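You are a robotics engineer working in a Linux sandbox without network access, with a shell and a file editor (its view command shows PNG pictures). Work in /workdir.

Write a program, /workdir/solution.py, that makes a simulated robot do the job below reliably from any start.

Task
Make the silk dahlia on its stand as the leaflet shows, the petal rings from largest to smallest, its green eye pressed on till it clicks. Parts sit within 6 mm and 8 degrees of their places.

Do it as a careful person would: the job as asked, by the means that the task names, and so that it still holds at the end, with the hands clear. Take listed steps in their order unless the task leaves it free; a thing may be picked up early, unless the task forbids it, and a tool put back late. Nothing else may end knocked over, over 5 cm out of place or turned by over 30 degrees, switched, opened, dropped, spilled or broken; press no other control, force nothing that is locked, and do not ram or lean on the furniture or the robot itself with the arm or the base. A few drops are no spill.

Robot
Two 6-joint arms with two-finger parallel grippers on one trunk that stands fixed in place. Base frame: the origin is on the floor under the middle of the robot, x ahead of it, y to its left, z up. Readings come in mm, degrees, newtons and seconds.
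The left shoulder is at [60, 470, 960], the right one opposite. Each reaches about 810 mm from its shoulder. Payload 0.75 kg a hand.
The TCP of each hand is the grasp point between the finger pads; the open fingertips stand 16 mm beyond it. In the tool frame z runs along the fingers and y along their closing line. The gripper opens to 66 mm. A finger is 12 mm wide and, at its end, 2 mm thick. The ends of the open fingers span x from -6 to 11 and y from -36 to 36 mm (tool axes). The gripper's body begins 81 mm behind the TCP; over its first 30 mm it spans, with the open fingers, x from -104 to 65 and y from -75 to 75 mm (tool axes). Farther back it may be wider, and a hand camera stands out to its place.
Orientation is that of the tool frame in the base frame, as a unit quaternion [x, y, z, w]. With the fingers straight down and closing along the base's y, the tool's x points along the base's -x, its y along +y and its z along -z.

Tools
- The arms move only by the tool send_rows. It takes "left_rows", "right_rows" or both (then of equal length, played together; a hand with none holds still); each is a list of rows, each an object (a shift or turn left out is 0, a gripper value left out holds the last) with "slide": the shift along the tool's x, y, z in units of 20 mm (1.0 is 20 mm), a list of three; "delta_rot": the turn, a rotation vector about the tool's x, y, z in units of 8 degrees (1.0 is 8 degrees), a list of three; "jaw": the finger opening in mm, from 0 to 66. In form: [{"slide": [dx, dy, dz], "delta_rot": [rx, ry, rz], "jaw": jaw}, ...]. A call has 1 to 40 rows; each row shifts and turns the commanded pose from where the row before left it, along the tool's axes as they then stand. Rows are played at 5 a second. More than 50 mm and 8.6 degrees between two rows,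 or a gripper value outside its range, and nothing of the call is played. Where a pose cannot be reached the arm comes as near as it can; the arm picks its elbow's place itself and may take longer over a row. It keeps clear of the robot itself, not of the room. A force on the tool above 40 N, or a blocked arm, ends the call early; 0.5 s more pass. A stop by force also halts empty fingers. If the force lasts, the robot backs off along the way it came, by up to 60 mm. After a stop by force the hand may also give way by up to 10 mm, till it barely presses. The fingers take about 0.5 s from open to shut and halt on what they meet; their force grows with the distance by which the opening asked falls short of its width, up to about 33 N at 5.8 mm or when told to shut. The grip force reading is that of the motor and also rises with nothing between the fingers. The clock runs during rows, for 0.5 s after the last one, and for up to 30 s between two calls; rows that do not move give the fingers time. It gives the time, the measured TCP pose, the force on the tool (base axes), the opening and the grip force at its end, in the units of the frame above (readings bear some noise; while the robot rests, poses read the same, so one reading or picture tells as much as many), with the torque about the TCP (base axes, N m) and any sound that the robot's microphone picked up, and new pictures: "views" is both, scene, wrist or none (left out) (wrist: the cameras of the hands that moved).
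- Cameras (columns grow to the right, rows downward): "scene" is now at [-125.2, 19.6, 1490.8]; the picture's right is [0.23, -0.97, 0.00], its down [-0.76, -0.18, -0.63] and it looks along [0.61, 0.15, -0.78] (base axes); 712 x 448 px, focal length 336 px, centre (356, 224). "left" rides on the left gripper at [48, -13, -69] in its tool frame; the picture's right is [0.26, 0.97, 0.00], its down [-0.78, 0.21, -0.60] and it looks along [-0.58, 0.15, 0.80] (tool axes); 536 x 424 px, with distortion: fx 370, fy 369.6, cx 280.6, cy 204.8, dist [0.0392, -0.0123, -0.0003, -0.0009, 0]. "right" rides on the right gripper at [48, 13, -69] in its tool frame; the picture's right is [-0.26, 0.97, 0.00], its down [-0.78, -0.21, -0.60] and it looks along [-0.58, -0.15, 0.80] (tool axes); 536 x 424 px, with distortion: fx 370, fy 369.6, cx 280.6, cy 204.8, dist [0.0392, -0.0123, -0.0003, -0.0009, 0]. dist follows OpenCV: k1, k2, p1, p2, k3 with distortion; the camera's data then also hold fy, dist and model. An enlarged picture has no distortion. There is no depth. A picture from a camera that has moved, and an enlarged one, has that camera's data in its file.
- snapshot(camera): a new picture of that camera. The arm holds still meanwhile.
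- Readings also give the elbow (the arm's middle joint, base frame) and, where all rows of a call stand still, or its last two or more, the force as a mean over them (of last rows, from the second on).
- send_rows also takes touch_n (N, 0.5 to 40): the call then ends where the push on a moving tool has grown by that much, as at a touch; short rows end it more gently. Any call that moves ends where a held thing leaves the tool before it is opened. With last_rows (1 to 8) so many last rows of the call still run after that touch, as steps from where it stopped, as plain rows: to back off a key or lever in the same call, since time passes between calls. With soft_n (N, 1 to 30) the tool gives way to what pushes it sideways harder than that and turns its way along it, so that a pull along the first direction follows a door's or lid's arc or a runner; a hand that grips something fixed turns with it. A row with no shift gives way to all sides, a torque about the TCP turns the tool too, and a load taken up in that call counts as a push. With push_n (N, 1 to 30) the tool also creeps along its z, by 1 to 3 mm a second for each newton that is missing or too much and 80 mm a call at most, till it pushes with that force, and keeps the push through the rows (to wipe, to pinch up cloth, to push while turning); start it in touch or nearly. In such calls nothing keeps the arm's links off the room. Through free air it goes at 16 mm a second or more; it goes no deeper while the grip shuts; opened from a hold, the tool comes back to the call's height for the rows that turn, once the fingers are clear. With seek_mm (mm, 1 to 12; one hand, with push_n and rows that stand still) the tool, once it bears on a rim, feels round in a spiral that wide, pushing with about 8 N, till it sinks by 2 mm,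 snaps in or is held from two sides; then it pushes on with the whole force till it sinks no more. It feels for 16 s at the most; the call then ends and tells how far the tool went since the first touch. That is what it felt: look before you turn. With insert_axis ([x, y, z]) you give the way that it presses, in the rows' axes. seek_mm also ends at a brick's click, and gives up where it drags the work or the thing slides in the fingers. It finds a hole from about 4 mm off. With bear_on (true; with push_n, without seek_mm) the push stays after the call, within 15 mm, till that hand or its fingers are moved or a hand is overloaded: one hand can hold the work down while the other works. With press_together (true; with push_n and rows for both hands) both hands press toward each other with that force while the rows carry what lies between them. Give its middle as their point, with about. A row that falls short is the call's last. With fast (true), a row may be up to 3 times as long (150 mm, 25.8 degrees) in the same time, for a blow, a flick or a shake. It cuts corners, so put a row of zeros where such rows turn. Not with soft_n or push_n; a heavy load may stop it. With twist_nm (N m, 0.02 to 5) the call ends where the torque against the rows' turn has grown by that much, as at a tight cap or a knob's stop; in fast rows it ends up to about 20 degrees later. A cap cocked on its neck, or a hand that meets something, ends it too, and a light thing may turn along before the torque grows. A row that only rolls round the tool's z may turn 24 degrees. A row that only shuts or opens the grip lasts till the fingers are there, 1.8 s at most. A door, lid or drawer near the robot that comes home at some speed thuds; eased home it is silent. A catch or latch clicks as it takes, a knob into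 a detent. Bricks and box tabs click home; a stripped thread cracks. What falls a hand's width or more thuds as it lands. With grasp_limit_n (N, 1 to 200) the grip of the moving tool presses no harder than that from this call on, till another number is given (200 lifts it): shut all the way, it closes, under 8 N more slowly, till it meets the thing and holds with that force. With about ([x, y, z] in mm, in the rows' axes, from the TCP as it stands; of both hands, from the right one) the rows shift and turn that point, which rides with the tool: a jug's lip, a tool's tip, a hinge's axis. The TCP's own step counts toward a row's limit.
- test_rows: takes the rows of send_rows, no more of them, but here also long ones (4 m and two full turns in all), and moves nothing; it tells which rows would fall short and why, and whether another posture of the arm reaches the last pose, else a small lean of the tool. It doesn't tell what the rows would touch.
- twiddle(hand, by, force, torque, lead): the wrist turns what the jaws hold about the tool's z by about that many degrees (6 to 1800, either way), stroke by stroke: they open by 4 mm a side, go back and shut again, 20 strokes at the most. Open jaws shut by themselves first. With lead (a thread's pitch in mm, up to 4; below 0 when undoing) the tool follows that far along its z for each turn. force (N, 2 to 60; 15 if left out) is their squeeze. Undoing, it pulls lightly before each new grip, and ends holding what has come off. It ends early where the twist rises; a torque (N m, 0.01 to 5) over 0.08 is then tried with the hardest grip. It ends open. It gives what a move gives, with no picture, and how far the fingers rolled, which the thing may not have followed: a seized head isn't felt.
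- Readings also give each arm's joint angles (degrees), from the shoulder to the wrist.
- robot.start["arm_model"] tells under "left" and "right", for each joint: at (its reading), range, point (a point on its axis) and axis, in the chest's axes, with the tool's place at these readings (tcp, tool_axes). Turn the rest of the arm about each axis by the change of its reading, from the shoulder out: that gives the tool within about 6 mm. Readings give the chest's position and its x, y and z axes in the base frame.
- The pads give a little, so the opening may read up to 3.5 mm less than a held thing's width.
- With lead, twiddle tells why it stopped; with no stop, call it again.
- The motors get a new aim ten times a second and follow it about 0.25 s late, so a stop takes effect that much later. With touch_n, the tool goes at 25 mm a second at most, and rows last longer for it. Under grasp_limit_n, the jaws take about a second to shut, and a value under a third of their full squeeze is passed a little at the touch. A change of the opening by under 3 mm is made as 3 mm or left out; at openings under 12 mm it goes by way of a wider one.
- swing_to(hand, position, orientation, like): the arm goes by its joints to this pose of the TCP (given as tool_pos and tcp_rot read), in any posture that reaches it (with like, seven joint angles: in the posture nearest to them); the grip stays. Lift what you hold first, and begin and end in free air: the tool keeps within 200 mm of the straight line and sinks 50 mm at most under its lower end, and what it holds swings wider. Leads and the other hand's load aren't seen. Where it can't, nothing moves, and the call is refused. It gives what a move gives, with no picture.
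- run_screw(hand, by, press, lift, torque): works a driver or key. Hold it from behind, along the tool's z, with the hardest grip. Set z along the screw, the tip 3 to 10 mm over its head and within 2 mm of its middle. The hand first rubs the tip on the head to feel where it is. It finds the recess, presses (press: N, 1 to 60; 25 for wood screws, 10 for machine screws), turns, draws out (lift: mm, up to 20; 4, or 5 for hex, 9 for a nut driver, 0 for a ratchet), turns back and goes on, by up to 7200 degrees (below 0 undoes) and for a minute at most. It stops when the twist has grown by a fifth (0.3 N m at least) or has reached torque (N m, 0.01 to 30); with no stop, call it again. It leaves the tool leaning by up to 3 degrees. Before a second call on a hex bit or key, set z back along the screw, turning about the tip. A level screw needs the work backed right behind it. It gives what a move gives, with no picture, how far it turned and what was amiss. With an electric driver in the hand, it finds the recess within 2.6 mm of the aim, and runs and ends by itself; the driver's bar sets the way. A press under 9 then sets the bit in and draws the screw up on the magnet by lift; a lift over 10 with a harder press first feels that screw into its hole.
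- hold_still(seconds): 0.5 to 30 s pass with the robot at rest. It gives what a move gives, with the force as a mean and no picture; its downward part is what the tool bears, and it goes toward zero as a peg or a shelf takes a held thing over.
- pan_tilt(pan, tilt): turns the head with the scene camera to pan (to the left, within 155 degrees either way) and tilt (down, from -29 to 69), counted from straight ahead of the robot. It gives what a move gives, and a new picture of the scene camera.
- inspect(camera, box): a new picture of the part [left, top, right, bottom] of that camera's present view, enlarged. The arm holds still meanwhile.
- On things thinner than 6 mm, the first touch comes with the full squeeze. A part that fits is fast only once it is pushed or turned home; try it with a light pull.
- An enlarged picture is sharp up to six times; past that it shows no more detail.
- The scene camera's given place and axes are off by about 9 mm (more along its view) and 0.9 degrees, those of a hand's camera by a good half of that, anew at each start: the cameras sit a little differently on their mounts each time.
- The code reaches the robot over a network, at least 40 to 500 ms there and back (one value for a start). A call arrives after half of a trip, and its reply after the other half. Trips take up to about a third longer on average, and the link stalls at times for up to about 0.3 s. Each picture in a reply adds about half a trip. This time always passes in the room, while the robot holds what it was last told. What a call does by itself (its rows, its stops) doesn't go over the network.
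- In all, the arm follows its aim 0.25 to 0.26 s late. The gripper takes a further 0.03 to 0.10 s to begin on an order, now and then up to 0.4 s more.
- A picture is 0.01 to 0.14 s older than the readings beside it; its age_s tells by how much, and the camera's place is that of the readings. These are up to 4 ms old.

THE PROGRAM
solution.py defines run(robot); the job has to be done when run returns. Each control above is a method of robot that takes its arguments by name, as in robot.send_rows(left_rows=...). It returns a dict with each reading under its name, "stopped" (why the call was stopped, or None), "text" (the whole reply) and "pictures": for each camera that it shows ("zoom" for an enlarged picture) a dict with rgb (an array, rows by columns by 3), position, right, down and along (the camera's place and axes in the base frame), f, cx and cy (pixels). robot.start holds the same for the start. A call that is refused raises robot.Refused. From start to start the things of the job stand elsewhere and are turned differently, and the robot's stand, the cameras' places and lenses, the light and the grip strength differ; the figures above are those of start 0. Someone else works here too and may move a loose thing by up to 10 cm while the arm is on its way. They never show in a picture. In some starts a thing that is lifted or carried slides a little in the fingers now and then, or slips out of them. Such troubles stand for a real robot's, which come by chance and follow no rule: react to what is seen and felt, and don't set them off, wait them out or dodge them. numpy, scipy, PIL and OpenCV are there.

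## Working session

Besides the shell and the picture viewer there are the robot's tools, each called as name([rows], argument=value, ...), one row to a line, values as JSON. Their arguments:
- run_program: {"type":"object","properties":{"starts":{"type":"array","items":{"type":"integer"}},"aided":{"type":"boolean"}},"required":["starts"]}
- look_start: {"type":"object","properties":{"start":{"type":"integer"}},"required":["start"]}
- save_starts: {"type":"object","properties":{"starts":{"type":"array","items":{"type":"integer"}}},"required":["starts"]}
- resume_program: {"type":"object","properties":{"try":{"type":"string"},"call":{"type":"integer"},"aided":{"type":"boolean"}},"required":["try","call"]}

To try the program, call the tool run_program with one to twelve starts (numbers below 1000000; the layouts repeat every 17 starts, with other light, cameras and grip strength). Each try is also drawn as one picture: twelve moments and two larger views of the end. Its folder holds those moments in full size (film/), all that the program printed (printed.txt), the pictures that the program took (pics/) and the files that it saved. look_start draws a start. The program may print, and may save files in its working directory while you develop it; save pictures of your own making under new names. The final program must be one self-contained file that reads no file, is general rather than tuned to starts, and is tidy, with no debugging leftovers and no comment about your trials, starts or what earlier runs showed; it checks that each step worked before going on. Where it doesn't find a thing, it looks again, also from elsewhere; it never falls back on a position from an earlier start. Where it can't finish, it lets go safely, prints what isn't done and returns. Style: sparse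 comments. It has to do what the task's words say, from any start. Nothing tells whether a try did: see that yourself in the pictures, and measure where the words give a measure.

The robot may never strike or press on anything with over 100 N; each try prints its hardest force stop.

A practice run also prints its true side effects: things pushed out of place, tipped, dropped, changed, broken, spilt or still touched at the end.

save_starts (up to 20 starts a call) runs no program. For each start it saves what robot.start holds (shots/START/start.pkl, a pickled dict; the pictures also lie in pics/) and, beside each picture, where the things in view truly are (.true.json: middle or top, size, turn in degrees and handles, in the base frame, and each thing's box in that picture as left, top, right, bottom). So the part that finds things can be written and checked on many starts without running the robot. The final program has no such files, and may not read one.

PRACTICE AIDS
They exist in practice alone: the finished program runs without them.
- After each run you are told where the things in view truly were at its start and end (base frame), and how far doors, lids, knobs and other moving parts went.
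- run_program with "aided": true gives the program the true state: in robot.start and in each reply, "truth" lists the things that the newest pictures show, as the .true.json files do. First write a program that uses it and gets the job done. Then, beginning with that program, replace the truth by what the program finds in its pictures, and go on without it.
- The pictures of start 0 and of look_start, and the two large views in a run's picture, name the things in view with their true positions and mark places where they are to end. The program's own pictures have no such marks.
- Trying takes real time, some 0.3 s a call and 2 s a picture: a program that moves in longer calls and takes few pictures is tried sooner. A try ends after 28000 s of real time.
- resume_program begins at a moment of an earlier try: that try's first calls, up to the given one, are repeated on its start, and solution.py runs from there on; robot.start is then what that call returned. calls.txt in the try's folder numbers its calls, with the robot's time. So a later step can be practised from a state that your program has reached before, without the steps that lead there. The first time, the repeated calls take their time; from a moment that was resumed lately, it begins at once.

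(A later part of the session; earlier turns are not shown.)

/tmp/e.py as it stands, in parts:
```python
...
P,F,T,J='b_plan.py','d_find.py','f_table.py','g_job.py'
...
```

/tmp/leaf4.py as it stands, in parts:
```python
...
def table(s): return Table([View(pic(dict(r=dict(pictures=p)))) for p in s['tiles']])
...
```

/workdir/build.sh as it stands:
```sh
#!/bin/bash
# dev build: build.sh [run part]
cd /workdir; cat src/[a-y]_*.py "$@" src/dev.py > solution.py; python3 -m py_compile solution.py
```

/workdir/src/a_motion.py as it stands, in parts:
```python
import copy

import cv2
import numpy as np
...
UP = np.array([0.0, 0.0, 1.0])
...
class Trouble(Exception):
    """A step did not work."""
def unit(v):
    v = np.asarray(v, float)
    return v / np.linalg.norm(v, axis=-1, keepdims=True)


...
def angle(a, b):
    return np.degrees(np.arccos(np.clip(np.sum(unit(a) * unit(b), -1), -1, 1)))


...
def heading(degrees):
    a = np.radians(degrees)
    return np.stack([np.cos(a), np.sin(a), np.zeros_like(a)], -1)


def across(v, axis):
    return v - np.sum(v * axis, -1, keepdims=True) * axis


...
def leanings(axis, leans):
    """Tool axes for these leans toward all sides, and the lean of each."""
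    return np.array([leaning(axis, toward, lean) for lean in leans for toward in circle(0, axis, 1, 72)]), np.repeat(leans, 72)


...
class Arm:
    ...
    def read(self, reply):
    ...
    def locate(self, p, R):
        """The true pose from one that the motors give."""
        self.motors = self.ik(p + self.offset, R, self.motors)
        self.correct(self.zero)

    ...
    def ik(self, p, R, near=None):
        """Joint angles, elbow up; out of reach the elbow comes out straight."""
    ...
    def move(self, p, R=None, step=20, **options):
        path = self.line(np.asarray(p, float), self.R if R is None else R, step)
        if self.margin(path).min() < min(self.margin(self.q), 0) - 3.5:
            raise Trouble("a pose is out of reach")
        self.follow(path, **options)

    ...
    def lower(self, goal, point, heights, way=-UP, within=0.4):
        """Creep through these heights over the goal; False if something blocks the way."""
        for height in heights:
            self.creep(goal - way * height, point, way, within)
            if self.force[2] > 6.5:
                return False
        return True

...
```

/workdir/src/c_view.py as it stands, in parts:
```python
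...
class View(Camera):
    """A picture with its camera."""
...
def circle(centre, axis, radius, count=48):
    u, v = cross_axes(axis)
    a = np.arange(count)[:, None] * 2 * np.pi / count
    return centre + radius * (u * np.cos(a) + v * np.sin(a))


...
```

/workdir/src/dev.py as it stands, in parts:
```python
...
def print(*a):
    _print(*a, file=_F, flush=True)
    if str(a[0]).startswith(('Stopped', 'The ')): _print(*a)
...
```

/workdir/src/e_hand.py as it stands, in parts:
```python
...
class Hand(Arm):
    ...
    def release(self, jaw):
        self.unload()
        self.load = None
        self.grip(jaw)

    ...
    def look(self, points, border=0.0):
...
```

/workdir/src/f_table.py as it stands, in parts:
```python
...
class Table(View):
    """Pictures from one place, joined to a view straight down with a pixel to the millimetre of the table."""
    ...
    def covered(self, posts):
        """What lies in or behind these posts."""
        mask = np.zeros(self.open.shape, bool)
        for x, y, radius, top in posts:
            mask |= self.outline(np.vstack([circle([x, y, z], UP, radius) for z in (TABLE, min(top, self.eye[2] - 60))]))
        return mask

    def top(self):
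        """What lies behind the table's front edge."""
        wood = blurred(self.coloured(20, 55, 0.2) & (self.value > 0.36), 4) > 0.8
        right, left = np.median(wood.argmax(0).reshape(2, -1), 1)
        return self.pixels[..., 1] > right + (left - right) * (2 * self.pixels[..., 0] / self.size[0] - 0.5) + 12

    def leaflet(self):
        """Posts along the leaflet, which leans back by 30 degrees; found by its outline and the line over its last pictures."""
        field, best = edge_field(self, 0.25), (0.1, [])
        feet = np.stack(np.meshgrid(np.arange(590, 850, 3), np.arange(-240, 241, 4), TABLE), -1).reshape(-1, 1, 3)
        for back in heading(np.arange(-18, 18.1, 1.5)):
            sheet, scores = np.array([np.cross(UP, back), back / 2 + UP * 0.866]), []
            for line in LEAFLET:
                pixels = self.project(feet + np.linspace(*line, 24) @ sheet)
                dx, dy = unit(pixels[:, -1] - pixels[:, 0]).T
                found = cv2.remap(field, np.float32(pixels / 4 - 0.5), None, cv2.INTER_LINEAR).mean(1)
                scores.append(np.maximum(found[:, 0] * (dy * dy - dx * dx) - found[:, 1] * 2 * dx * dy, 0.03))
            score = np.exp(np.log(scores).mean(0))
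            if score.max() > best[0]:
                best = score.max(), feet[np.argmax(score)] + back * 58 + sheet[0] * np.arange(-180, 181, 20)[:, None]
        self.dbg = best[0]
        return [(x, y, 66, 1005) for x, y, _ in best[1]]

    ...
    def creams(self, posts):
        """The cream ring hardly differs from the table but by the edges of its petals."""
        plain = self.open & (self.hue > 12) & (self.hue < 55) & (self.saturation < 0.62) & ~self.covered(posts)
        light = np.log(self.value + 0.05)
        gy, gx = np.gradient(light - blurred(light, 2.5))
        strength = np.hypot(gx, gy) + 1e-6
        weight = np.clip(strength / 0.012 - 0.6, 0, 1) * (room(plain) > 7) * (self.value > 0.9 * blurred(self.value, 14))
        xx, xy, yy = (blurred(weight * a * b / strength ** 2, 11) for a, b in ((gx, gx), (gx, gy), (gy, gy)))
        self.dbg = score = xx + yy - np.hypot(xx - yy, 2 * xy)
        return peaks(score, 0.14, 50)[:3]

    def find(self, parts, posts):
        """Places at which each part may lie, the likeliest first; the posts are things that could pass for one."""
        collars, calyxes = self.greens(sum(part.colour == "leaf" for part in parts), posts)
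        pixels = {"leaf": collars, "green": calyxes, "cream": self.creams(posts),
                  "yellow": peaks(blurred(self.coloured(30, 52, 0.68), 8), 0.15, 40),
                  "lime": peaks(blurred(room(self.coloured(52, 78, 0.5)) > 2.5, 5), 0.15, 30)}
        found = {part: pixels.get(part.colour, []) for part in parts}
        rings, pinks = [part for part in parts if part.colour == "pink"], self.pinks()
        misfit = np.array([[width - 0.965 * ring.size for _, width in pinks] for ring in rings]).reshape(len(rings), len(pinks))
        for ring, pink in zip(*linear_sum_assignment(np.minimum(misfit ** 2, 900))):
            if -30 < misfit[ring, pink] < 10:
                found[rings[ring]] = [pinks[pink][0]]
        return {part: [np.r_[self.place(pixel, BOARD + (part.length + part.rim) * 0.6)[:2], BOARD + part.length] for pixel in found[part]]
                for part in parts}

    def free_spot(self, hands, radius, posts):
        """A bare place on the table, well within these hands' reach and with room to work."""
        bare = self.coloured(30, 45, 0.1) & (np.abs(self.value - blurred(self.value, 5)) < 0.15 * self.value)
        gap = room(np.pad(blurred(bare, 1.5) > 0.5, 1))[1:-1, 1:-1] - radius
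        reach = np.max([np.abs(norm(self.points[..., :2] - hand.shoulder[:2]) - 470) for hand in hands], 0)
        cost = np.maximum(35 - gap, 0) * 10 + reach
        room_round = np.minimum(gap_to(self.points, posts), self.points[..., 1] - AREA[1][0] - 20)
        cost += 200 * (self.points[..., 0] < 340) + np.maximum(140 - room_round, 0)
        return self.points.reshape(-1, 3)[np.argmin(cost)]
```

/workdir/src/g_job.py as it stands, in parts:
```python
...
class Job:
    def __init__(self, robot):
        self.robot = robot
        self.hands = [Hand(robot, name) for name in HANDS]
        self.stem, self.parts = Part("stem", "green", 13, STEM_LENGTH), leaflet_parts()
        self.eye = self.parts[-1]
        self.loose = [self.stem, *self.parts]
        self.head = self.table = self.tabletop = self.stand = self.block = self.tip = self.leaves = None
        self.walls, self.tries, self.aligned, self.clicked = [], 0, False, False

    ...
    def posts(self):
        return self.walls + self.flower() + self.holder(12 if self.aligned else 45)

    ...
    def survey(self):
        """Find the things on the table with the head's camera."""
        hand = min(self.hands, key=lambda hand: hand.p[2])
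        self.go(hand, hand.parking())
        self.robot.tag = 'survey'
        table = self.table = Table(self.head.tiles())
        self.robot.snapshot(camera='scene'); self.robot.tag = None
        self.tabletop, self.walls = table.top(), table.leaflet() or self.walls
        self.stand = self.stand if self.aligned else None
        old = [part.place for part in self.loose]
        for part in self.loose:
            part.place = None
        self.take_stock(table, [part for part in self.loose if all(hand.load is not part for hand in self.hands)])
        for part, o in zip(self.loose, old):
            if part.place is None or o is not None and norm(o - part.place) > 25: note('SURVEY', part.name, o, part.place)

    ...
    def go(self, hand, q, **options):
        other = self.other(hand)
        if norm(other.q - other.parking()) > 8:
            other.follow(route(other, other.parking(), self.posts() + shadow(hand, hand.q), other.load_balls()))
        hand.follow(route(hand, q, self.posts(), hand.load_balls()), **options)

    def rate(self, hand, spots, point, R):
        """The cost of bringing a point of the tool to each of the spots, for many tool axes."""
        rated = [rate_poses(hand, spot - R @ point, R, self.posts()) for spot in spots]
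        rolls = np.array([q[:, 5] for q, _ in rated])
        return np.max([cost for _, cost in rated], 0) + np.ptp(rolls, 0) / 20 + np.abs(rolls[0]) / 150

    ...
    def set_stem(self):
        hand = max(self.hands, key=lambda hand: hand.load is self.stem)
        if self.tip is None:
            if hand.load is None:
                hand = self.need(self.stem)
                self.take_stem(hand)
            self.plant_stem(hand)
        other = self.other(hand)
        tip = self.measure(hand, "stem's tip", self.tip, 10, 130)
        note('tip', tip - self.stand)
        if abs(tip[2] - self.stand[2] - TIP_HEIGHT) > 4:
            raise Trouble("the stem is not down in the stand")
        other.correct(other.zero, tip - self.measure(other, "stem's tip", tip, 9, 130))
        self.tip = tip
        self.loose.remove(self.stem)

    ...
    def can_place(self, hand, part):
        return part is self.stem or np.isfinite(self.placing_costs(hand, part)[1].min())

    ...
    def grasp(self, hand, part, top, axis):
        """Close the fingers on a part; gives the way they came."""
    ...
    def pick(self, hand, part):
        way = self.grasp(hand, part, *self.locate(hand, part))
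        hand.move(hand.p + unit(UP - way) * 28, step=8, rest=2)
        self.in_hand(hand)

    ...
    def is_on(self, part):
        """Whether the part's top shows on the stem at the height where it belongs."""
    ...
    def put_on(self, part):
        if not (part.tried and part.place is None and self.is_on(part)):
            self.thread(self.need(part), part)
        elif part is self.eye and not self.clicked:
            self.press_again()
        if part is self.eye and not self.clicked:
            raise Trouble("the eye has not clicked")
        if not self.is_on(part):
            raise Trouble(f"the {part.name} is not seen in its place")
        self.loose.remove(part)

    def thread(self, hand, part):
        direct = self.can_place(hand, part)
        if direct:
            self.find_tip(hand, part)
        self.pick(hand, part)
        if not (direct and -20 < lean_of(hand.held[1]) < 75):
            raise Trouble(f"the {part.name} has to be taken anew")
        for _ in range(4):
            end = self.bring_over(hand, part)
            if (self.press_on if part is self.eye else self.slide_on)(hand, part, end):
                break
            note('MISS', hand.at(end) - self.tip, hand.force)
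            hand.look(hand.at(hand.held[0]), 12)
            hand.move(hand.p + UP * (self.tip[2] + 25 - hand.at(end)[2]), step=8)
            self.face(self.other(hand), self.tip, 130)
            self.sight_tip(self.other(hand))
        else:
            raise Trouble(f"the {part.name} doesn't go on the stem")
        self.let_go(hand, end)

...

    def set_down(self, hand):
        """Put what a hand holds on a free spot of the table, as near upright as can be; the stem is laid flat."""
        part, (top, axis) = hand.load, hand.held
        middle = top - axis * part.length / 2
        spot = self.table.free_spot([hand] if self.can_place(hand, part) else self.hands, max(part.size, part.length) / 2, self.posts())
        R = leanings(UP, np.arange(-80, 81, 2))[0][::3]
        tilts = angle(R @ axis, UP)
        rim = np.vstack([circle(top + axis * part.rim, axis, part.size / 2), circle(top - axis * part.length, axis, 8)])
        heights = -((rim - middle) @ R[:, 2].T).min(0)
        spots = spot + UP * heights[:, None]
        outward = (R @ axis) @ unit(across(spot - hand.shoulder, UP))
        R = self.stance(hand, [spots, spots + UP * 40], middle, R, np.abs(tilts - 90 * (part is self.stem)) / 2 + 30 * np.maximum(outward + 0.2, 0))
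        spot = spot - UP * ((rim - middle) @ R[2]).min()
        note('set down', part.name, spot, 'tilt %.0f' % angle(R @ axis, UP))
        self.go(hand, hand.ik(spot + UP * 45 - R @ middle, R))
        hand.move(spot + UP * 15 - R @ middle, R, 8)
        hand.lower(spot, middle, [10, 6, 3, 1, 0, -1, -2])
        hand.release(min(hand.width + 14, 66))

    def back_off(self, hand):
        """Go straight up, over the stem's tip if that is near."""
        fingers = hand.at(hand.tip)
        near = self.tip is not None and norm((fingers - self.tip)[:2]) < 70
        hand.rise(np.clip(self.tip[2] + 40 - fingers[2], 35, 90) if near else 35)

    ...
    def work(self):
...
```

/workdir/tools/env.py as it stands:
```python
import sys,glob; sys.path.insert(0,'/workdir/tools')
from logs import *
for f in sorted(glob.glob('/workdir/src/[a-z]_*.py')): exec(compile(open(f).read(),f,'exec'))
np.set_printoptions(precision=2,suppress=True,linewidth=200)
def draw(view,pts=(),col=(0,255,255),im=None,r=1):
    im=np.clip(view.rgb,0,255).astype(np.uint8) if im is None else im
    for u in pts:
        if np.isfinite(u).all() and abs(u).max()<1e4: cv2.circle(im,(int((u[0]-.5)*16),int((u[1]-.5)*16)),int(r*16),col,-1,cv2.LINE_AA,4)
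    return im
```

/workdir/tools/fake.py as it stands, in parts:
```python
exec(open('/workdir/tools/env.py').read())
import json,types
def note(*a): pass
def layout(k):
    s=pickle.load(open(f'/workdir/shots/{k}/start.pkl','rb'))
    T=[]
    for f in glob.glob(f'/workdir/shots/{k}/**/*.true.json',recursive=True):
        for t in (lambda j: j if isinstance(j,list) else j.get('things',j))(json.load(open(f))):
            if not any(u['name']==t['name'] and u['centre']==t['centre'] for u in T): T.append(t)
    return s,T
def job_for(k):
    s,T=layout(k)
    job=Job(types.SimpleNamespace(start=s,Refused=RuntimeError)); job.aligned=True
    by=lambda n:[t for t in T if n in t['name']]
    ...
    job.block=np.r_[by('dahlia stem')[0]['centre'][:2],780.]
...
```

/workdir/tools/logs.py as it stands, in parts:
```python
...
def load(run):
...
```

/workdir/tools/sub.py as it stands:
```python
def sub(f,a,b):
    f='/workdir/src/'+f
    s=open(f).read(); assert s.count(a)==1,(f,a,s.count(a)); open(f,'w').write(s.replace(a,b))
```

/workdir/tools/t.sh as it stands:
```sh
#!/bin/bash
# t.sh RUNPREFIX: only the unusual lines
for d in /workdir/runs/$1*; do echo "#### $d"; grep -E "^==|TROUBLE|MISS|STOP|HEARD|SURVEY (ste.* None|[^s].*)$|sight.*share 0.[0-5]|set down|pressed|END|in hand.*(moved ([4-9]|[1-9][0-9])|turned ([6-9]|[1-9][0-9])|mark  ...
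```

View /tmp/m.png

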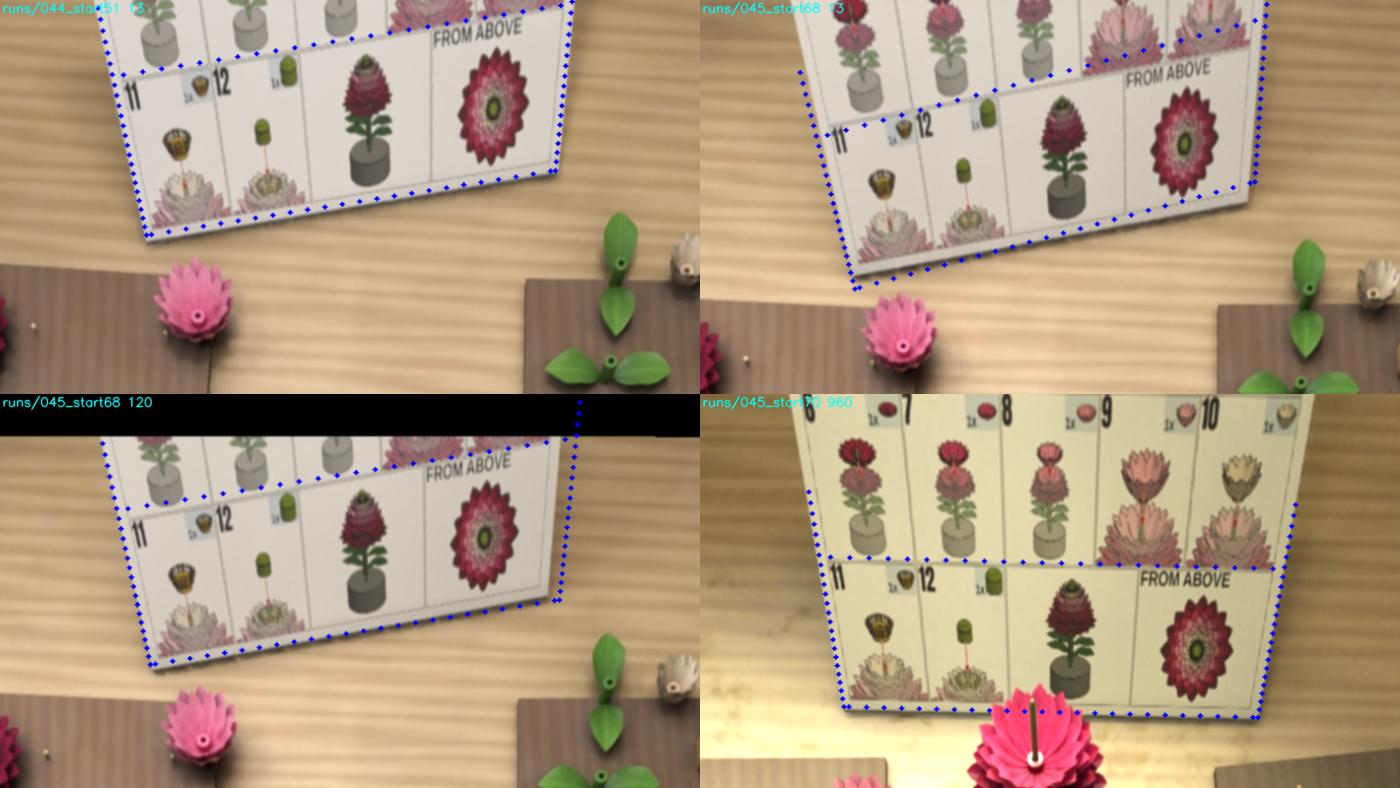

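```bash
cd /workdir && python3 - <<'E'
import sys; sys.path.insert(0,'tools')
from sub import sub
sub('a_motion.py','import copy\n','import copy\nimport itertools\n')
sub('f_table.py','''        for back in heading(np.arange(-18, 18.1, 1.5)):
            sheet, scores = np.array([np.cross(UP, back), back / 2 + UP * 0.866]), []
''','''        for back, size in itertools.product(heading(np.arange(-18, 19, 2)), (0.97, 1, 1.03)):
            sheet, scores = np.array([np.cross(UP, back), back / 2 + UP * 0.866]) * size, []
''')
sub('f_table.py','np.arange(590, 850, 3), np.arange(-240, 241, 4)','np.arange(590, 850, 4), np.arange(-240, 241, 4)')
sub('f_table.py','        self.dbg = best[0]\n','')
sub('f_table.py','self.dbg = score = xx','score = xx')
sub('f_table.py','np.minimum(misfit ** 2, 900)','np.minimum(misfit ** 2, 200 + np.abs(misfit))')
sub('f_table.py','''    def free_spot(self, hands, radius, posts):
        """A bare place on the table, well within these hands' reach and with room to work."""''','''    def free_spots(self, hands, radius, posts):
        """Bare places on the table, first those well within these hands' reach and with room to work."""''')
sub('f_table.py','''        return self.points.reshape(-1, 3)[np.argmin(cost)]''','''        return self.points[::25, ::25].reshape(-1, 3)[np.argsort(cost[::25, ::25].ravel())[:150]]''')
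sub('g_job.py','''        self.tabletop, self.walls = table.top(), table.leaflet() or self.walls
''','''        if self.tip is None:
            self.tabletop, self.walls = table.top(), table.leaflet()
            note('leaflet', np.mean(self.walls, 0))
''')
s=open('src/g_job.py').read()
a=s.index('    def set_down(self, hand):'); b=s.index('    def back_off(')
s=s[:a]+'''    def resting_pose(self, hand, middle):
        """A free spot for the middle of the held part and tool axes that set it near upright; the stem is laid flat."""
        part, (top, axis) = hand.load, hand.held
        R = leanings(UP, np.arange(-80, 81, 2))[0][::3]
        rim = np.vstack([circle(top + axis * part.rim, axis, part.size / 2), circle(top - axis * part.length, axis, 8)])
        lifts = UP * -((rim - middle) @ R[:, 2].T).min(0)[:, None]
        tilts = np.abs(angle(R @ axis, UP) - 90 * (part is self.stem))
        hands = [hand] if self.can_place(hand, part) else self.hands
        best = np.inf, None, None
        for rank, spot in enumerate(self.table.free_spots(hands, max(part.size, part.length) / 2, self.posts())):
            if rank / 2 > best[0]:
                break
            outward = (R @ axis) @ unit(across(spot - hand.shoulder, UP))
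            cost = self.rate(hand, [spot + lifts, spot + lifts + UP * 40], middle, R)
            cost += tilts / 2 + 30 * np.maximum(outward + 0.2, 0) + rank / 2
            if cost.min() < best[0]:
                best = cost.min(), spot + lifts[np.argmin(cost)], R[np.argmin(cost)]
        if np.isinf(best[0]):
            raise Trouble(f"there is no room to put the {part.name} down")
        return best[1:]

    def set_down(self, hand):
        middle = hand.held[0] - hand.held[1] * hand.load.length / 2
        spot, R = self.resting_pose(hand, middle)
        note('set down', hand.load.name, spot, 'tilt %.0f' % angle(R @ hand.held[1], UP))
        self.go(hand, hand.ik(spot + UP * 45 - R @ middle, R))
        hand.move(spot + UP * 15 - R @ middle, R, 8)
        hand.lower(spot, middle, [10, 6, 3, 1, 0, -1, -2])
        hand.release(min(hand.width + 14, 66))
        self.offered = None

'''+s[b:]
open('src/g_job.py','w').write(s)
sub('g_job.py','self.block = self.tip = self.leaves = None','self.block = self.tip = self.leaves = self.offered = None')
sub('g_job.py','''        if not (part.tried and part.place is None and self.is_on(part)):''','''        if not (part is self.offered and self.is_on(part)):''')
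sub('g_job.py','''            raise Trouble(f"the {part.name} has to be taken anew")
''','''            raise Trouble(f"the {part.name} has to be taken anew")
        self.offered = part
''')
sub('g_job.py','''        way = self.grasp(hand, part, *self.locate(hand, part))
''','''        top, axis = self.locate(hand, part)
        if part.colour == "pink":
            self.robot.tag = ('size', part.size, part.rim, top, axis)
            view = hand.look(top, 80)
            self.robot.log[-1]['cam'] = view.eye, view.axes; self.robot.tag = None
        way = self.grasp(hand, part, top, axis)
''')
E
cat > /tmp/t.py <<'E'
exec(open('/workdir/tools/fake.py').read())
import time
s,L=load('runs/045_start68')
V=[View(pic(e)) for e in L if e['tag']=='survey' and e['call']=='inspect'][8:16]
job,n=job_for(0); job.table=T=Table(V); t=time.time(); job.walls=T.leaflet(); print(time.time()-t,np.mean(job.walls,0)); T.open&=T.top()&~T.covered(job.walls)
for h in job.hands:
  for k,lean in ((6,25),(3,38),(10,40),(10,135),(9,30)):
    h.load=job.parts[k]; h.held=(np.array([1.,0,13]),np.array([np.sin(np.radians(lean)),0,-np.cos(np.radians(lean))]))
    t=time.time(); spot,R=job.resting_pose(h,h.held[0]-h.held[1]*4); print(h.hand,h.load.name,job.can_place(h,h.load),spot,angle(R@h.held[1],UP).round(),round(time.time()-t,1))
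E
python3 /tmp/t.py
```

```text
2.695639133453369 [ 815.12   14.07   66.   1005.  ]
left 82 mm ring False [425.5   25.5  745.14] 1.0 3.2
left 124 mm ring True [525.5  525.5  748.21] 14.0 2.6
left eye True [525.5  525.5  751.64] 14.0 2.7
left eye True [525.5 525.5 748.2] 93.0 10.1
left stamen crown True [525.5  525.5  746.31] 10.0 2.5
right 82 mm ring True [ 525.5  -499.5   746.43] 11.0 2.4
right 124 mm ring True [ 525.5  -524.5   748.21] 14.0 2.7
right eye True [ 525.5  -474.5   751.64] 14.0 2.8
right eye True [ 525.5 -474.5  748.2] 93.0 9.9
right stamen crown True [ 525.5  -474.5   746.31] 10.0 2.6
```

```bash
cd /workdir && ./build.sh && python3 -c "import ast;ast.parse(open('solution.py').read())" && grep -c resting_pose solution.py
```

```text
2
```

run_program(starts=[85,87,88,89,90,91,92,93,94,96,97,98], aided=true)

```text
start 85: the simulator could not run this start; take another

start 87: the program ran to its end; ended at 340 s after 192 calls; force stops 0; side effects: dahlia stem is still touched; picture: runs/046_start87/film.png
truly, at the start (base frame, mm): flower stand middle [486.0, 19.0, 760.0], turned 12.0 degrees; dahlia stem middle [557.0, -357.0, 837.0], turned -85.0 degrees; dahlia leaf collar middle [531.0, -148.0, 751.0], turned -73.0 degrees; dahlia leaf collar middle [600.0, -186.0, 757.0], turned -76.0 degrees; dahlia calyx middle [531.0, -261.0, 754.0], turned -49.0 degrees; petal ring middle [546.0, 415.0, 754.0], turned 118.0 degrees; petal ring middle [350.0, 174.0, 756.0], turned -91.0 degrees; petal ring middle [315.0, 353.0, 758.0], turned -79.0 degrees; petal ring middle [541.0, 198.0, 761.0], turned -84.0 degrees; petal ring middle [321.0, -212.0, 762.0], turned -65.0 degrees; petal ring middle [379.0, -329.0,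 760.0], turned -65.0 degrees; stamen crown middle [391.0, -391.0, 755.0], turned 117.0 degrees; flower eye middle [536.0, -320.0, 755.0], turned 82.0 degrees; dahlia trimmings board middle [464.0, -287.0, 757.0], turned -85.0 degrees; dahlia parts board middle [471.0, 299.0, 747.0], turned -91.0 degrees; dahlia leaflet middle [757.0, 7.0, 873.0], turned -92.0 degrees
truly, at the end (base frame, mm): flower stand middle [486.0, 19.0, 760.0], turned 12.0 degrees; dahlia stem middle [489.0, 22.0, 901.0], turned 1.0 degrees; dahlia leaf collar middle [531.0, -148.0, 751.0], turned -73.0 degrees; dahlia leaf collar middle [600.0, -186.0, 757.0], turned -76.0 degrees; dahlia calyx middle [531.0, -261.0, 754.0], turned -49.0 degrees; petal ring middle [546.0, 415.0, 754.0], turned 118.0 degrees; petal ring middle [350.0, 174.0, 756.0], turned -91.0 degrees; petal ring middle [315.0, 353.0, 758.0], turned -79.0 degrees; petal ring middle [541.0, 198.0, 761.0], turned -84.0 degrees; petal ring middle [321.0, -212.0, 762.0], turned -65.0 degrees; petal ring middle [379.0, -329.0, 760.0], turned -65.0 degrees; dahlia leaflet middle [757.0, 7.0, 873.0], turned -92.0 degrees; dahlia parts board middle [471.0, 299.0, 747.0], turned -91.0 degrees; dahlia trimmings board middle [464.0, -287.0, 757.0], turned -85.0 degrees
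Stopped, as the arm fell short of a pose. Not in place: stem, first leaf collar, second leaf collar, calyx, 124 mm ring, 110 mm ring, 96 mm ring, 82 mm ring, 62 mm ring, 48 mm ring, stamen crown, eye.
The right hand could not be put away: the arm fell short of a pose
The left hand could not be put away: the arm fell short of a pose

start 88: the program ran to its end; ended at 1703 s after 779 calls; force stops 0; side effects: none; picture: runs/046_start88/film.png
truly, at the start (base frame, mm): flower stand middle [493.0, 19.0, 760.0], turned -158.0 degrees; dahlia stem middle [552.0, -358.0, 837.0], turned -90.0 degrees; dahlia leaf collar middle [331.0, -362.0, 757.0], turned -92.0 degrees; dahlia leaf collar middle [609.0, -172.0, 757.0], turned 76.0 degrees; dahlia calyx middle [495.0, -223.0, 754.0], turned -100.0 degrees; petal ring middle [528.0, 413.0, 753.0], turned 37.0 degrees; petal ring middle [399.0, 179.0, 758.0], turned 96.0 degrees; petal ring middle [328.0, 416.0, 759.0], turned 157.0 degrees; petal ring middle [550.0, 214.0, 761.0], turned -90.0 degrees; petal ring middle [317.0, -190.0, 762.0], turned -174.0 degrees; petal ring middle [626.0, -332.0, 754.0], turned -90.0 degrees; stamen crown middle [555.0, -305.0, 755.0], turned 24.0 degrees; flower eye middle [477.0, -354.0, 755.0], turned -81.0 degrees; dahlia parts board middle [465.0, 290.0, 747.0], turned -90.0 degrees; dahlia trimmings board middle [465.0, -280.0, 757.0], turned -90.0 degrees
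truly, at the end (base frame, mm): flower stand middle [493.0, 19.0, 760.0], turned -158.0 degrees; dahlia leaf collar middle [492.0, 18.0, 811.0], turned 134.0 degrees; dahlia leaf collar middle [492.0, 17.0, 829.0], turned 142.0 degrees; petal ring middle [492.0, 16.0, 856.0], turned -128.0 degrees; petal ring middle [492.0, 16.0, 869.0], turned -145.0 degrees; petal ring middle [492.0, 16.0, 881.0], turned 7.0 degrees; petal ring middle [491.0, 16.0, 891.0], turned 8.0 degrees; petal ring middle [491.0, 16.0, 900.0], turned 27.0 degrees; petal ring middle [491.0, 15.0, 907.0], turned -94.0 degrees; stamen crown middle [492.0, 15.0, 911.0], turned 107.0 degrees; flower eye middle [491.0, 15.0, 921.0], turned 74.0 degrees; dahlia trimmings board middle [465.0, -280.0, 757.0], turned -90.0 degrees; dahlia parts board middle [465.0, 290.0, 747.0], turned -90.0 degrees

start 89: the simulator could not run this start; take another

start 90: the program ran to its end; ended at 1391 s after 755 calls; force stops 0; side effects: none; picture: runs/046_start90/film.png
truly, at the start (base frame, mm): flower stand middle [405.0, -38.0, 760.0], turned -141.0 degrees; dahlia stem middle [558.0, -400.0, 837.0], turned -89.0 degrees; dahlia leaf collar middle [516.0, -283.0, 757.0], turned -89.0 degrees; dahlia leaf collar middle [583.0, -281.0, 757.0], turned -89.0 degrees; dahlia calyx middle [447.0, -244.0, 754.0], turned -89.0 degrees; petal ring middle [580.0, 367.0, 754.0], turned 178.0 degrees; petal ring middle [378.0, 138.0, 758.0], turned 118.0 degrees; petal ring middle [408.0, 365.0, 760.0], turned 174.0 degrees; petal ring middle [559.0, 180.0, 761.0], turned -61.0 degrees; petal ring middle [305.0, -257.0, 756.0], turned 18.0 degrees; petal ring middle [366.0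, -424.0, 760.0], turned -12.0 degrees; stamen crown middle [465.0, -462.0, 747.0], turned -39.0 degrees; flower eye middle [514.0, -370.0, 755.0], turned 52.0 degrees; dahlia parts board middle [448.0, 256.0, 747.0], turned -88.0 degrees; dahlia trimmings board middle [469.0, -324.0, 757.0], turned -89.0 degrees; dahlia leaflet middle [756.0, -17.0, 873.0], turned -88.0 degrees
truly, at the end (base frame, mm): flower stand middle [405.0, -38.0, 760.0], turned -141.0 degrees; dahlia leaf collar middle [403.0, -39.0, 811.0], turned 57.0 degrees; dahlia leaf collar middle [404.0, -39.0, 829.0], turned 64.0 degrees; petal ring middle [404.0, -40.0, 856.0], turned -133.0 degrees; petal ring middle [403.0, -40.0, 869.0], turned -128.0 degrees; petal ring middle [403.0, -40.0, 881.0], turned -101.0 degrees; petal ring middle [402.0, -41.0, 891.0], turned -104.0 degrees; petal ring middle [403.0, -40.0, 900.0], turned -65.0 degrees; petal ring middle [403.0, -41.0, 907.0], turned 144.0 degrees; stamen crown middle [402.0, -41.0, 911.0], turned 109.0 degrees; flower eye middle [402.0, -41.0, 922.0], turned 98.0 degrees; dahlia trimmings board middle [469.0, -324.0, 757.0], turned -89.0 degrees; dahlia parts board middle [447.0, 256.0, 747.0], turned -88.0 degrees

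start 91: the program ran to its end; ended at 2079 s after 1130 calls; force stops 0; side effects: none; picture: runs/046_start91/film.png
truly, at the start (base frame, mm): flower stand middle [440.0, -38.0, 760.0], turned -58.0 degrees; dahlia stem middle [552.0, -358.0, 837.0], turned -90.0 degrees; dahlia leaf collar middle [513.0, -240.0, 757.0], turned -90.0 degrees; dahlia leaf collar middle [594.0, -199.0, 757.0], turned -117.0 degrees; dahlia calyx middle [445.0, -200.0, 754.0], turned -90.0 degrees; petal ring middle [625.0, 350.0, 748.0], turned 108.0 degrees; petal ring middle [327.0, 261.0, 758.0], turned 83.0 degrees; petal ring middle [447.0, 400.0, 760.0], turned 42.0 degrees; petal ring middle [447.0, 241.0, 761.0], turned 71.0 degrees; petal ring middle [312.0, -147.0, 755.0], turned 174.0 degrees; petal ring middle [627.0, -316.0, 754.0], turned -18.0 degrees; stamen crown middle [591.0, -390.0, 755.0], turned 95.0 degrees; flower eye middle [452.0, -376.0, 755.0], turned 25.0 degrees; dahlia trimmings board middle [465.0, -280.0, 757.0], turned -90.0 degrees; dahlia parts board middle [450.0, 330.0, 747.0], turned -94.0 degrees; dahlia leaflet middle [773.0, 32.0, 873.0], turned -89.0 degrees
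truly, at the end (base frame, mm): flower stand middle [440.0, -38.0, 760.0], turned -58.0 degrees; dahlia leaf collar middle [440.0, -37.0, 811.0], turned -79.0 degrees; petal ring middle [441.0, -36.0, 856.0], turned 62.0 degrees; petal ring middle [442.0, -35.0, 869.0], turned -123.0 degrees; petal ring middle [442.0, -35.0, 881.0], turned 161.0 degrees; petal ring middle [442.0, -36.0, 891.0], turned -165.0 degrees; petal ring middle [443.0, -36.0, 900.0], turned 27.0 degrees; petal ring middle [442.0, -35.0, 907.0], turned 123.0 degrees; stamen crown middle [612.0, -66.0, 754.0], turned 53.0 degrees; flower eye middle [452.0, -376.0, 755.0], turned 25.0 degrees; dahlia parts board middle [451.0, 330.0, 747.0], turned -94.0 degrees; dahlia trimmings board middle [465.0, -280.0, 757.0], turned -90.0 degrees
Stopped, as the stamen crown is not where it was seen. Not in place: stamen crown, eye.

start 92: the simulator could not run this start; take another

start 93: the program ran to its end; ended at 1387 s after 734 calls; force stops 0; side effects: none; picture: runs/046_start93/film.png
truly, at the start (base frame, mm): flower stand middle [469.0, -54.0, 760.0], turned -163.0 degrees; dahlia stem middle [552.0, -358.0, 837.0], turned -90.0 degrees; dahlia leaf collar middle [513.0, -240.0, 757.0], turned -90.0 degrees; dahlia leaf collar middle [613.0, -176.0, 757.0], turned 92.0 degrees; dahlia calyx middle [441.0, -162.0, 754.0], turned 95.0 degrees; petal ring middle [591.0, 420.0, 754.0], turned -49.0 degrees; petal ring middle [424.0, 172.0, 756.0], turned 95.0 degrees; petal ring middle [330.0, 310.0, 760.0], turned 22.0 degrees; petal ring middle [594.0, 183.0, 761.0], turned 129.0 degrees; petal ring middle [355.0, -181.0, 762.0], turned 101.0 degrees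; petal ring middle [459.0, -412.0, 754.0], turned 140.0 degrees; stamen crown middle [621.0, -350.0, 752.0], turned 120.0 degrees; flower eye middle [369.0, -290.0, 755.0], turned 102.0 degrees; dahlia parts board middle [474.0, 300.0, 747.0], turned -89.0 degrees; dahlia trimmings board middle [465.0, -280.0, 757.0], turned -90.0 degrees
truly, at the end (base frame, mm): flower stand middle [469.0, -54.0, 760.0], turned -163.0 degrees; dahlia leaf collar middle [468.0, -53.0, 811.0], turned -82.0 degrees; dahlia leaf collar middle [468.0, -54.0, 829.0], turned 102.0 degrees; petal ring middle [467.0, -53.0, 856.0], turned 168.0 degrees; petal ring middle [467.0, -53.0, 869.0], turned 134.0 degrees; petal ring middle [466.0, -52.0, 881.0], turned -159.0 degrees; petal ring middle [467.0, -53.0, 891.0], turned 134.0 degrees; petal ring middle [466.0, -52.0, 900.0], turned 66.0 degrees; petal ring middle [466.0, -52.0, 907.0], turned -128.0 degrees; stamen crown middle [466.0, -53.0, 911.0], turned 109.0 degrees; flower eye middle [466.0, -52.0, 921.0], turned -132.0 degrees; dahlia parts board middle [474.0, 300.0, 747.0], turned -89.0 degrees; dahlia trimmings board middle [464.0, -280.0, 757.0], turned -90.0 degrees

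start 94: the program ran to its end; ended at 1701 s after 768 calls; force stops 0; side effects: none; picture: runs/046_start94/film.png
truly, at the start (base frame, mm): flower stand middle [457.0, -10.0, 760.0], turned 129.0 degrees; dahlia stem middle [558.0, -321.0, 837.0], turned -91.0 degrees; dahlia leaf collar middle [521.0, -202.0, 757.0], turned -91.0 degrees; dahlia leaf collar middle [588.0, -203.0, 757.0], turned -91.0 degrees; dahlia calyx middle [453.0, -161.0, 754.0], turned -91.0 degrees; petal ring middle [547.0, 394.0, 754.0], turned -87.0 degrees; petal ring middle [397.0, 243.0, 758.0], turned -65.0 degrees; petal ring middle [367.0, 434.0, 760.0], turned -52.0 degrees; petal ring middle [580.0, 260.0, 761.0], turned 171.0 degrees; petal ring middle [336.0, -147.0, 762.0], turned 101.0 degrees; petal ring middle [608.0, -351.0, 760.0], turned -51.0 degrees; stamen crown middle [394.0, -346.0, 755.0], turned -153.0 degrees; flower eye middle [361.0, -231.0, 755.0], turned 22.0 degrees; dahlia trimmings board middle [472.0, -241.0, 757.0], turned -91.0 degrees
truly, at the end (base frame, mm): flower stand middle [457.0, -10.0, 760.0], turned 129.0 degrees; dahlia leaf collar middle [456.0, -10.0, 811.0], turned 49.0 degrees; dahlia leaf collar middle [455.0, -11.0, 829.0], turned 48.0 degrees; dahlia calyx middle [455.0, -11.0, 844.0], turned -114.0 degrees; petal ring middle [455.0, -10.0, 856.0], turned -19.0 degrees; petal ring middle [454.0, -11.0, 869.0], turned 75.0 degrees; petal ring middle [454.0, -11.0, 881.0], turned 100.0 degrees; petal ring middle [454.0, -11.0, 891.0], turned 106.0 degrees; petal ring middle [455.0, -10.0, 900.0], turned 146.0 degrees; petal ring middle [454.0, -11.0, 907.0], turned -34.0 degrees; stamen crown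 middle [454.0, -11.0, 911.0], turned -14.0 degrees; flower eye middle [454.0, -11.0, 921.0], turned 145.0 degrees; dahlia parts board middle [467.0, 335.0, 747.0], turned -87.0 degrees

start 96: the program ran to its end; ended at 1315 s after 742 calls; force stops 0; side effects: none; picture: runs/046_start96/film.png
truly, at the start (base frame, mm): flower stand middle [474.0, 111.0, 760.0], turned 25.0 degrees; dahlia stem middle [555.0, -268.0, 837.0], turned -87.0 degrees; dahlia leaf collar middle [510.0, -153.0, 757.0], turned -87.0 degrees; dahlia leaf collar middle [592.0, -116.0, 757.0], turned -81.0 degrees; dahlia calyx middle [449.0, -154.0, 754.0], turned -98.0 degrees; petal ring middle [602.0, 438.0, 754.0], turned 14.0 degrees; petal ring middle [392.0, 307.0, 758.0], turned 163.0 degrees; petal ring middle [443.0, 448.0, 760.0], turned 51.0 degrees; petal ring middle [538.0, 287.0, 761.0], turned 74.0 degrees; petal ring middle [316.0, -93.0, 762.0], turned 150.0 degrees; petal ring middle [364.0, -217.0, 760.0], turned 142.0 degrees; stamen crown middle [507.0, -266.0, 755.0], turned -44.0 degrees; flower eye middle [592.0, -307.0, 755.0], turned -112.0 degrees; dahlia trimmings board middle [464.0, -195.0, 757.0], turned -87.0 degrees; dahlia parts board middle [464.0, 335.0, 747.0], turned -96.0 degrees
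truly, at the end (base frame, mm): flower stand middle [474.0, 111.0, 760.0], turned 25.0 degrees; dahlia leaf collar middle [474.0, 113.0, 829.0], turned -38.0 degrees; dahlia leaf collar middle [475.0, 112.0, 811.0], turned -34.0 degrees; dahlia calyx middle [474.0, 114.0, 844.0], turned 13.0 degrees; petal ring middle [474.0, 114.0, 856.0], turned -23.0 degrees; petal ring middle [474.0, 114.0, 869.0], turned 51.0 degrees; petal ring middle [474.0, 115.0, 881.0], turned -79.0 degrees; petal ring middle [474.0, 115.0, 891.0], turned -115.0 degrees; petal ring middle [474.0, 115.0, 900.0], turned 36.0 degrees; petal ring middle [474.0, 115.0, 907.0], turned -43.0 degrees; stamen crown middle [474.0, 115.0, 911.0], turned 66.0 degrees; flower eye middle [474.0, 115.0, 921.0], turned -133.0 degrees; dahlia parts board middle [464.0, 335.0, 747.0], turned -96.0 degrees

start 97: the program ran to its end; ended at 1379 s after 778 calls; force stops 0; side effects: none; picture: runs/046_start97/film.png
truly, at the start (base frame, mm): flower stand middle [487.0, 68.0, 760.0], turned -36.0 degrees; dahlia stem middle [552.0, -358.0, 837.0], turned -90.0 degrees; dahlia leaf collar middle [488.0, -148.0, 751.0], turned 107.0 degrees; dahlia leaf collar middle [578.0, -180.0, 757.0], turned 85.0 degrees; dahlia calyx middle [711.0, -326.0, 746.0], turned 99.0 degrees; petal ring middle [584.0, 381.0, 754.0], turned -26.0 degrees; petal ring middle [334.0, 172.0, 758.0], turned -12.0 degrees; petal ring middle [384.0, 416.0, 759.0], turned -46.0 degrees; petal ring middle [550.0, 214.0, 761.0], turned -90.0 degrees; petal ring middle [393.0, -197.0, 762.0], turned 75.0 degrees; petal ring middle [387.0, -375.0, 760.0], turned -161.0 degrees; stamen crown middle [558.0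, -399.0, 755.0], turned 32.0 degrees; flower eye middle [502.0, -339.0, 755.0], turned -42.0 degrees; dahlia trimmings board middle [465.0, -280.0, 757.0], turned -90.0 degrees; dahlia parts board middle [465.0, 290.0, 747.0], turned -90.0 degrees
truly, at the end (base frame, mm): flower stand middle [487.0, 68.0, 760.0], turned -36.0 degrees; dahlia leaf collar middle [488.0, 67.0, 829.0], turned 176.0 degrees; dahlia leaf collar middle [488.0, 67.0, 811.0], turned 178.0 degrees; petal ring middle [489.0, 67.0, 856.0], turned 92.0 degrees; petal ring middle [489.0, 67.0, 869.0], turned -63.0 degrees; petal ring middle [490.0, 67.0, 881.0], turned 80.0 degrees; petal ring middle [490.0, 67.0, 891.0], turned 38.0 degrees; petal ring middle [490.0, 66.0, 900.0], turned -150.0 degrees; petal ring middle [490.0, 67.0, 907.0], turned 51.0 degrees; stamen crown middle [490.0, 66.0, 911.0], turned -33.0 degrees; flower eye middle [490.0, 66.0, 921.0], turned 95.0 degrees; dahlia parts board middle [465.0, 290.0, 747.0], turned -90.0 degrees; dahlia trimmings board middle [465.0, -280.0, 757.0], turned -90.0 degrees

start 98: the program ran to its end; ended at 1254 s after 713 calls; force stops 0; side effects: none; picture: runs/046_start98/film.png
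truly, at the start (base frame, mm): flower stand middle [378.0, 20.0, 760.0], turned -20.0 degrees; dahlia stem middle [502.0, -308.0, 837.0], turned -90.0 degrees; dahlia leaf collar middle [463.0, -190.0, 757.0], turned -90.0 degrees; dahlia leaf collar middle [579.0, -160.0, 751.0], turned 91.0 degrees; dahlia calyx middle [255.0, -353.0, 749.0], turned -8.0 degrees; petal ring middle [530.0, 422.0, 754.0], turned 68.0 degrees; petal ring middle [381.0, 241.0, 758.0], turned -79.0 degrees; petal ring middle [364.0, 373.0, 760.0], turned 115.0 degrees; petal ring middle [516.0, 252.0, 761.0], turned -79.0 degrees; petal ring middle [295.0, -112.0, 762.0], turned 135.0 degrees; petal ring middle [296.0, -227.0, 760.0], turned 45.0 degrees; stamen crown middle [536.0, -264.0, 755.0], turned 96.0 degrees; flower eye middle [310.0, -297.0, 755.0], turned 57.0 degrees; dahlia trimmings board middle [415.0, -230.0, 757.0], turned -90.0 degrees; dahlia parts board middle [419.0, 311.0, 747.0], turned -79.0 degrees
truly, at the end (base frame, mm): flower stand middle [378.0, 20.0, 760.0], turned -20.0 degrees; dahlia leaf collar middle [379.0, 19.0, 811.0], turned 67.0 degrees; petal ring middle [380.0, 19.0, 856.0], turned 39.0 degrees; petal ring middle [381.0, 19.0, 869.0], turned -7.0 degrees; petal ring middle [380.0, 19.0, 881.0], turned 170.0 degrees; petal ring middle [381.0, 19.0, 891.0], turned -129.0 degrees; petal ring middle [381.0, 19.0, 900.0], turned -27.0 degrees; petal ring middle [382.0, 18.0, 907.0], turned -57.0 degrees; stamen crown middle [382.0, 18.0, 911.0], turned 161.0 degrees; flower eye middle [382.0, 19.0, 921.0], turned -31.0 degrees; dahlia parts board middle [416.0, 312.0, 747.0], turned -80.0 degrees
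```

```bash
cd /workdir; ls runs | grep 046; tools/t.sh 046 120 | cut -c1-125 | head -150
```

```text
046_start85
046_start87
046_start88
046_start89
046_start90
046_start91
046_start92
046_start93
046_start94
046_start96
046_start97
046_start98
#### /workdir/runs/046_start85
== calibrate ['left']
  [22] TROUBLE the 96 mm ring did not serve to calibrate the left arm
#### /workdir/runs/046_start87
== set_stem []
  [147] TROUBLE the arm fell short of a pose
  [172] TROUBLE the arm fell short of a pose
  [175] TROUBLE the arm fell short of a pose
  [178] TROUBLE the arm fell short of a pose
  [181] TROUBLE the arm fell short of a pose
  [184] TROUBLE the arm fell short of a pose
  [187] TROUBLE the arm fell short of a pose
  [190] TROUBLE the arm fell short of a pose
END calls 192 cpu 91
#### /workdir/runs/046_start88
== put_on ['calyx']
  [337] MISS [-0.24  0.77  1.05] [1.9 1.8 6.6]
== put_on ['eye']
  [769] pressed [ -0.64  -0.9  -11.04] [ 1.7  2.  12.3]
END calls 779 cpu 135
#### /workdir/runs/046_start89
#### /workdir/runs/046_start90
== set_stem []
  [171] MISS
== put_on ['second leaf collar']
  [298] in hand [6.75 0.6  7.19] moved 4.5 turned 9.6 lean 43.1 side 8.5 seen 43.3 10.8 mark 0.51 12.2
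  [300] in hand [ 4.59 -0.01 11.15] moved 4.5 turned 9.4 lean 39.1 side 0.0 seen 38.4 -0.5 mark 0.76 12.2
== put_on ['eye']
  [745] pressed [ -0.8    0.34 -10.2 ] [ 0.  -0.9  7.9]
END calls 755 cpu 131
#### /workdir/runs/046_start91
== put_on ['48 mm ring']
  [607] in hand [ 0.82  0.1  21.82] moved 4.4 turned 4.0 lean 49.5 side 0.0 seen 49.3 0.1 mark 0.98 45.3
== put_on ['stamen crown']
  [647] TROUBLE the stamen crown is not where it was seen
  [686] HEARD thud
  [686] STOP stopped in row 27 (right hand): the held thing left the tool; the commanded pose is now the measured one
  [686] TROUBLE stopped in row 27 (right hand): the held thing left the tool; the commanded pose is now the measured one
  [732] NOTE search [600.  90. 740.]
  [759] TROUBLE the stamen crown is not where it was seen
  [805] NOTE search [600.  90. 740.]
  [832] TROUBLE the stamen crown is not where it was seen
  [878] NOTE search [600.  90. 740.]
  [905] TROUBLE the stamen crown is not where it was seen
  [951] NOTE search [600.  90. 740.]
  [978] TROUBLE the stamen crown is not where it was seen
  [1024] NOTE search [600.  90. 740.]
  [1026] NOTE search [600. -90. 740.]
  [1053] TROUBLE the stamen crown is not where it was seen
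  [1099] NOTE search [600.  90. 740.]
  [1126] TROUBLE the stamen crown is not where it was seen
END calls 1130 cpu 245
#### /workdir/runs/046_start92
#### /workdir/runs/046_start93
== put_on ['eye']
  [724] pressed [ -0.68   0.43 -10.33] [ 2.   3.4 12.7]
END calls 734 cpu 134
#### /workdir/runs/046_start94
== set_stem []
  [139] TROUBLE the stem's foot is not to be seen
== put_on ['eye']
  [758] pressed [ -0.37  -0.38 -10.75] [-0.3  1.9 10.6]
END calls 768 cpu 134
#### /workdir/runs/046_start96
== put_on ['62 mm ring']
  [568] in hand [-2.33 -0.09 26.9 ] moved 4.7 turned 8.1 lean 52.4 side -1.0 seen 52.5 -1.0 mark 1.00 58.3
== put_on ['eye']
  [732] pressed [  0.38   1.08 -11.61] [ 4.1  4.5 14.3]
END calls 742 cpu 133
#### /workdir/runs/046_start97
== put_on ['eye']
  [739] pressed [ 3.59  2.49 -2.36] [ 2.9  2.8 15.3]
  [739] MISS [ 3.59  2.49 -2.36] [ 2.9  2.8 15.3]
  [768] pressed [  0.04  -0.22 -12.03] [ 2.4  2.8 12.3]
END calls 778 cpu 133
#### /workdir/runs/046_start98
== put_on ['eye']
  [703] pressed [  0.77   0.2  -10.11] [-0.9  0.2  9.6]
END calls 713 cpu 126
```

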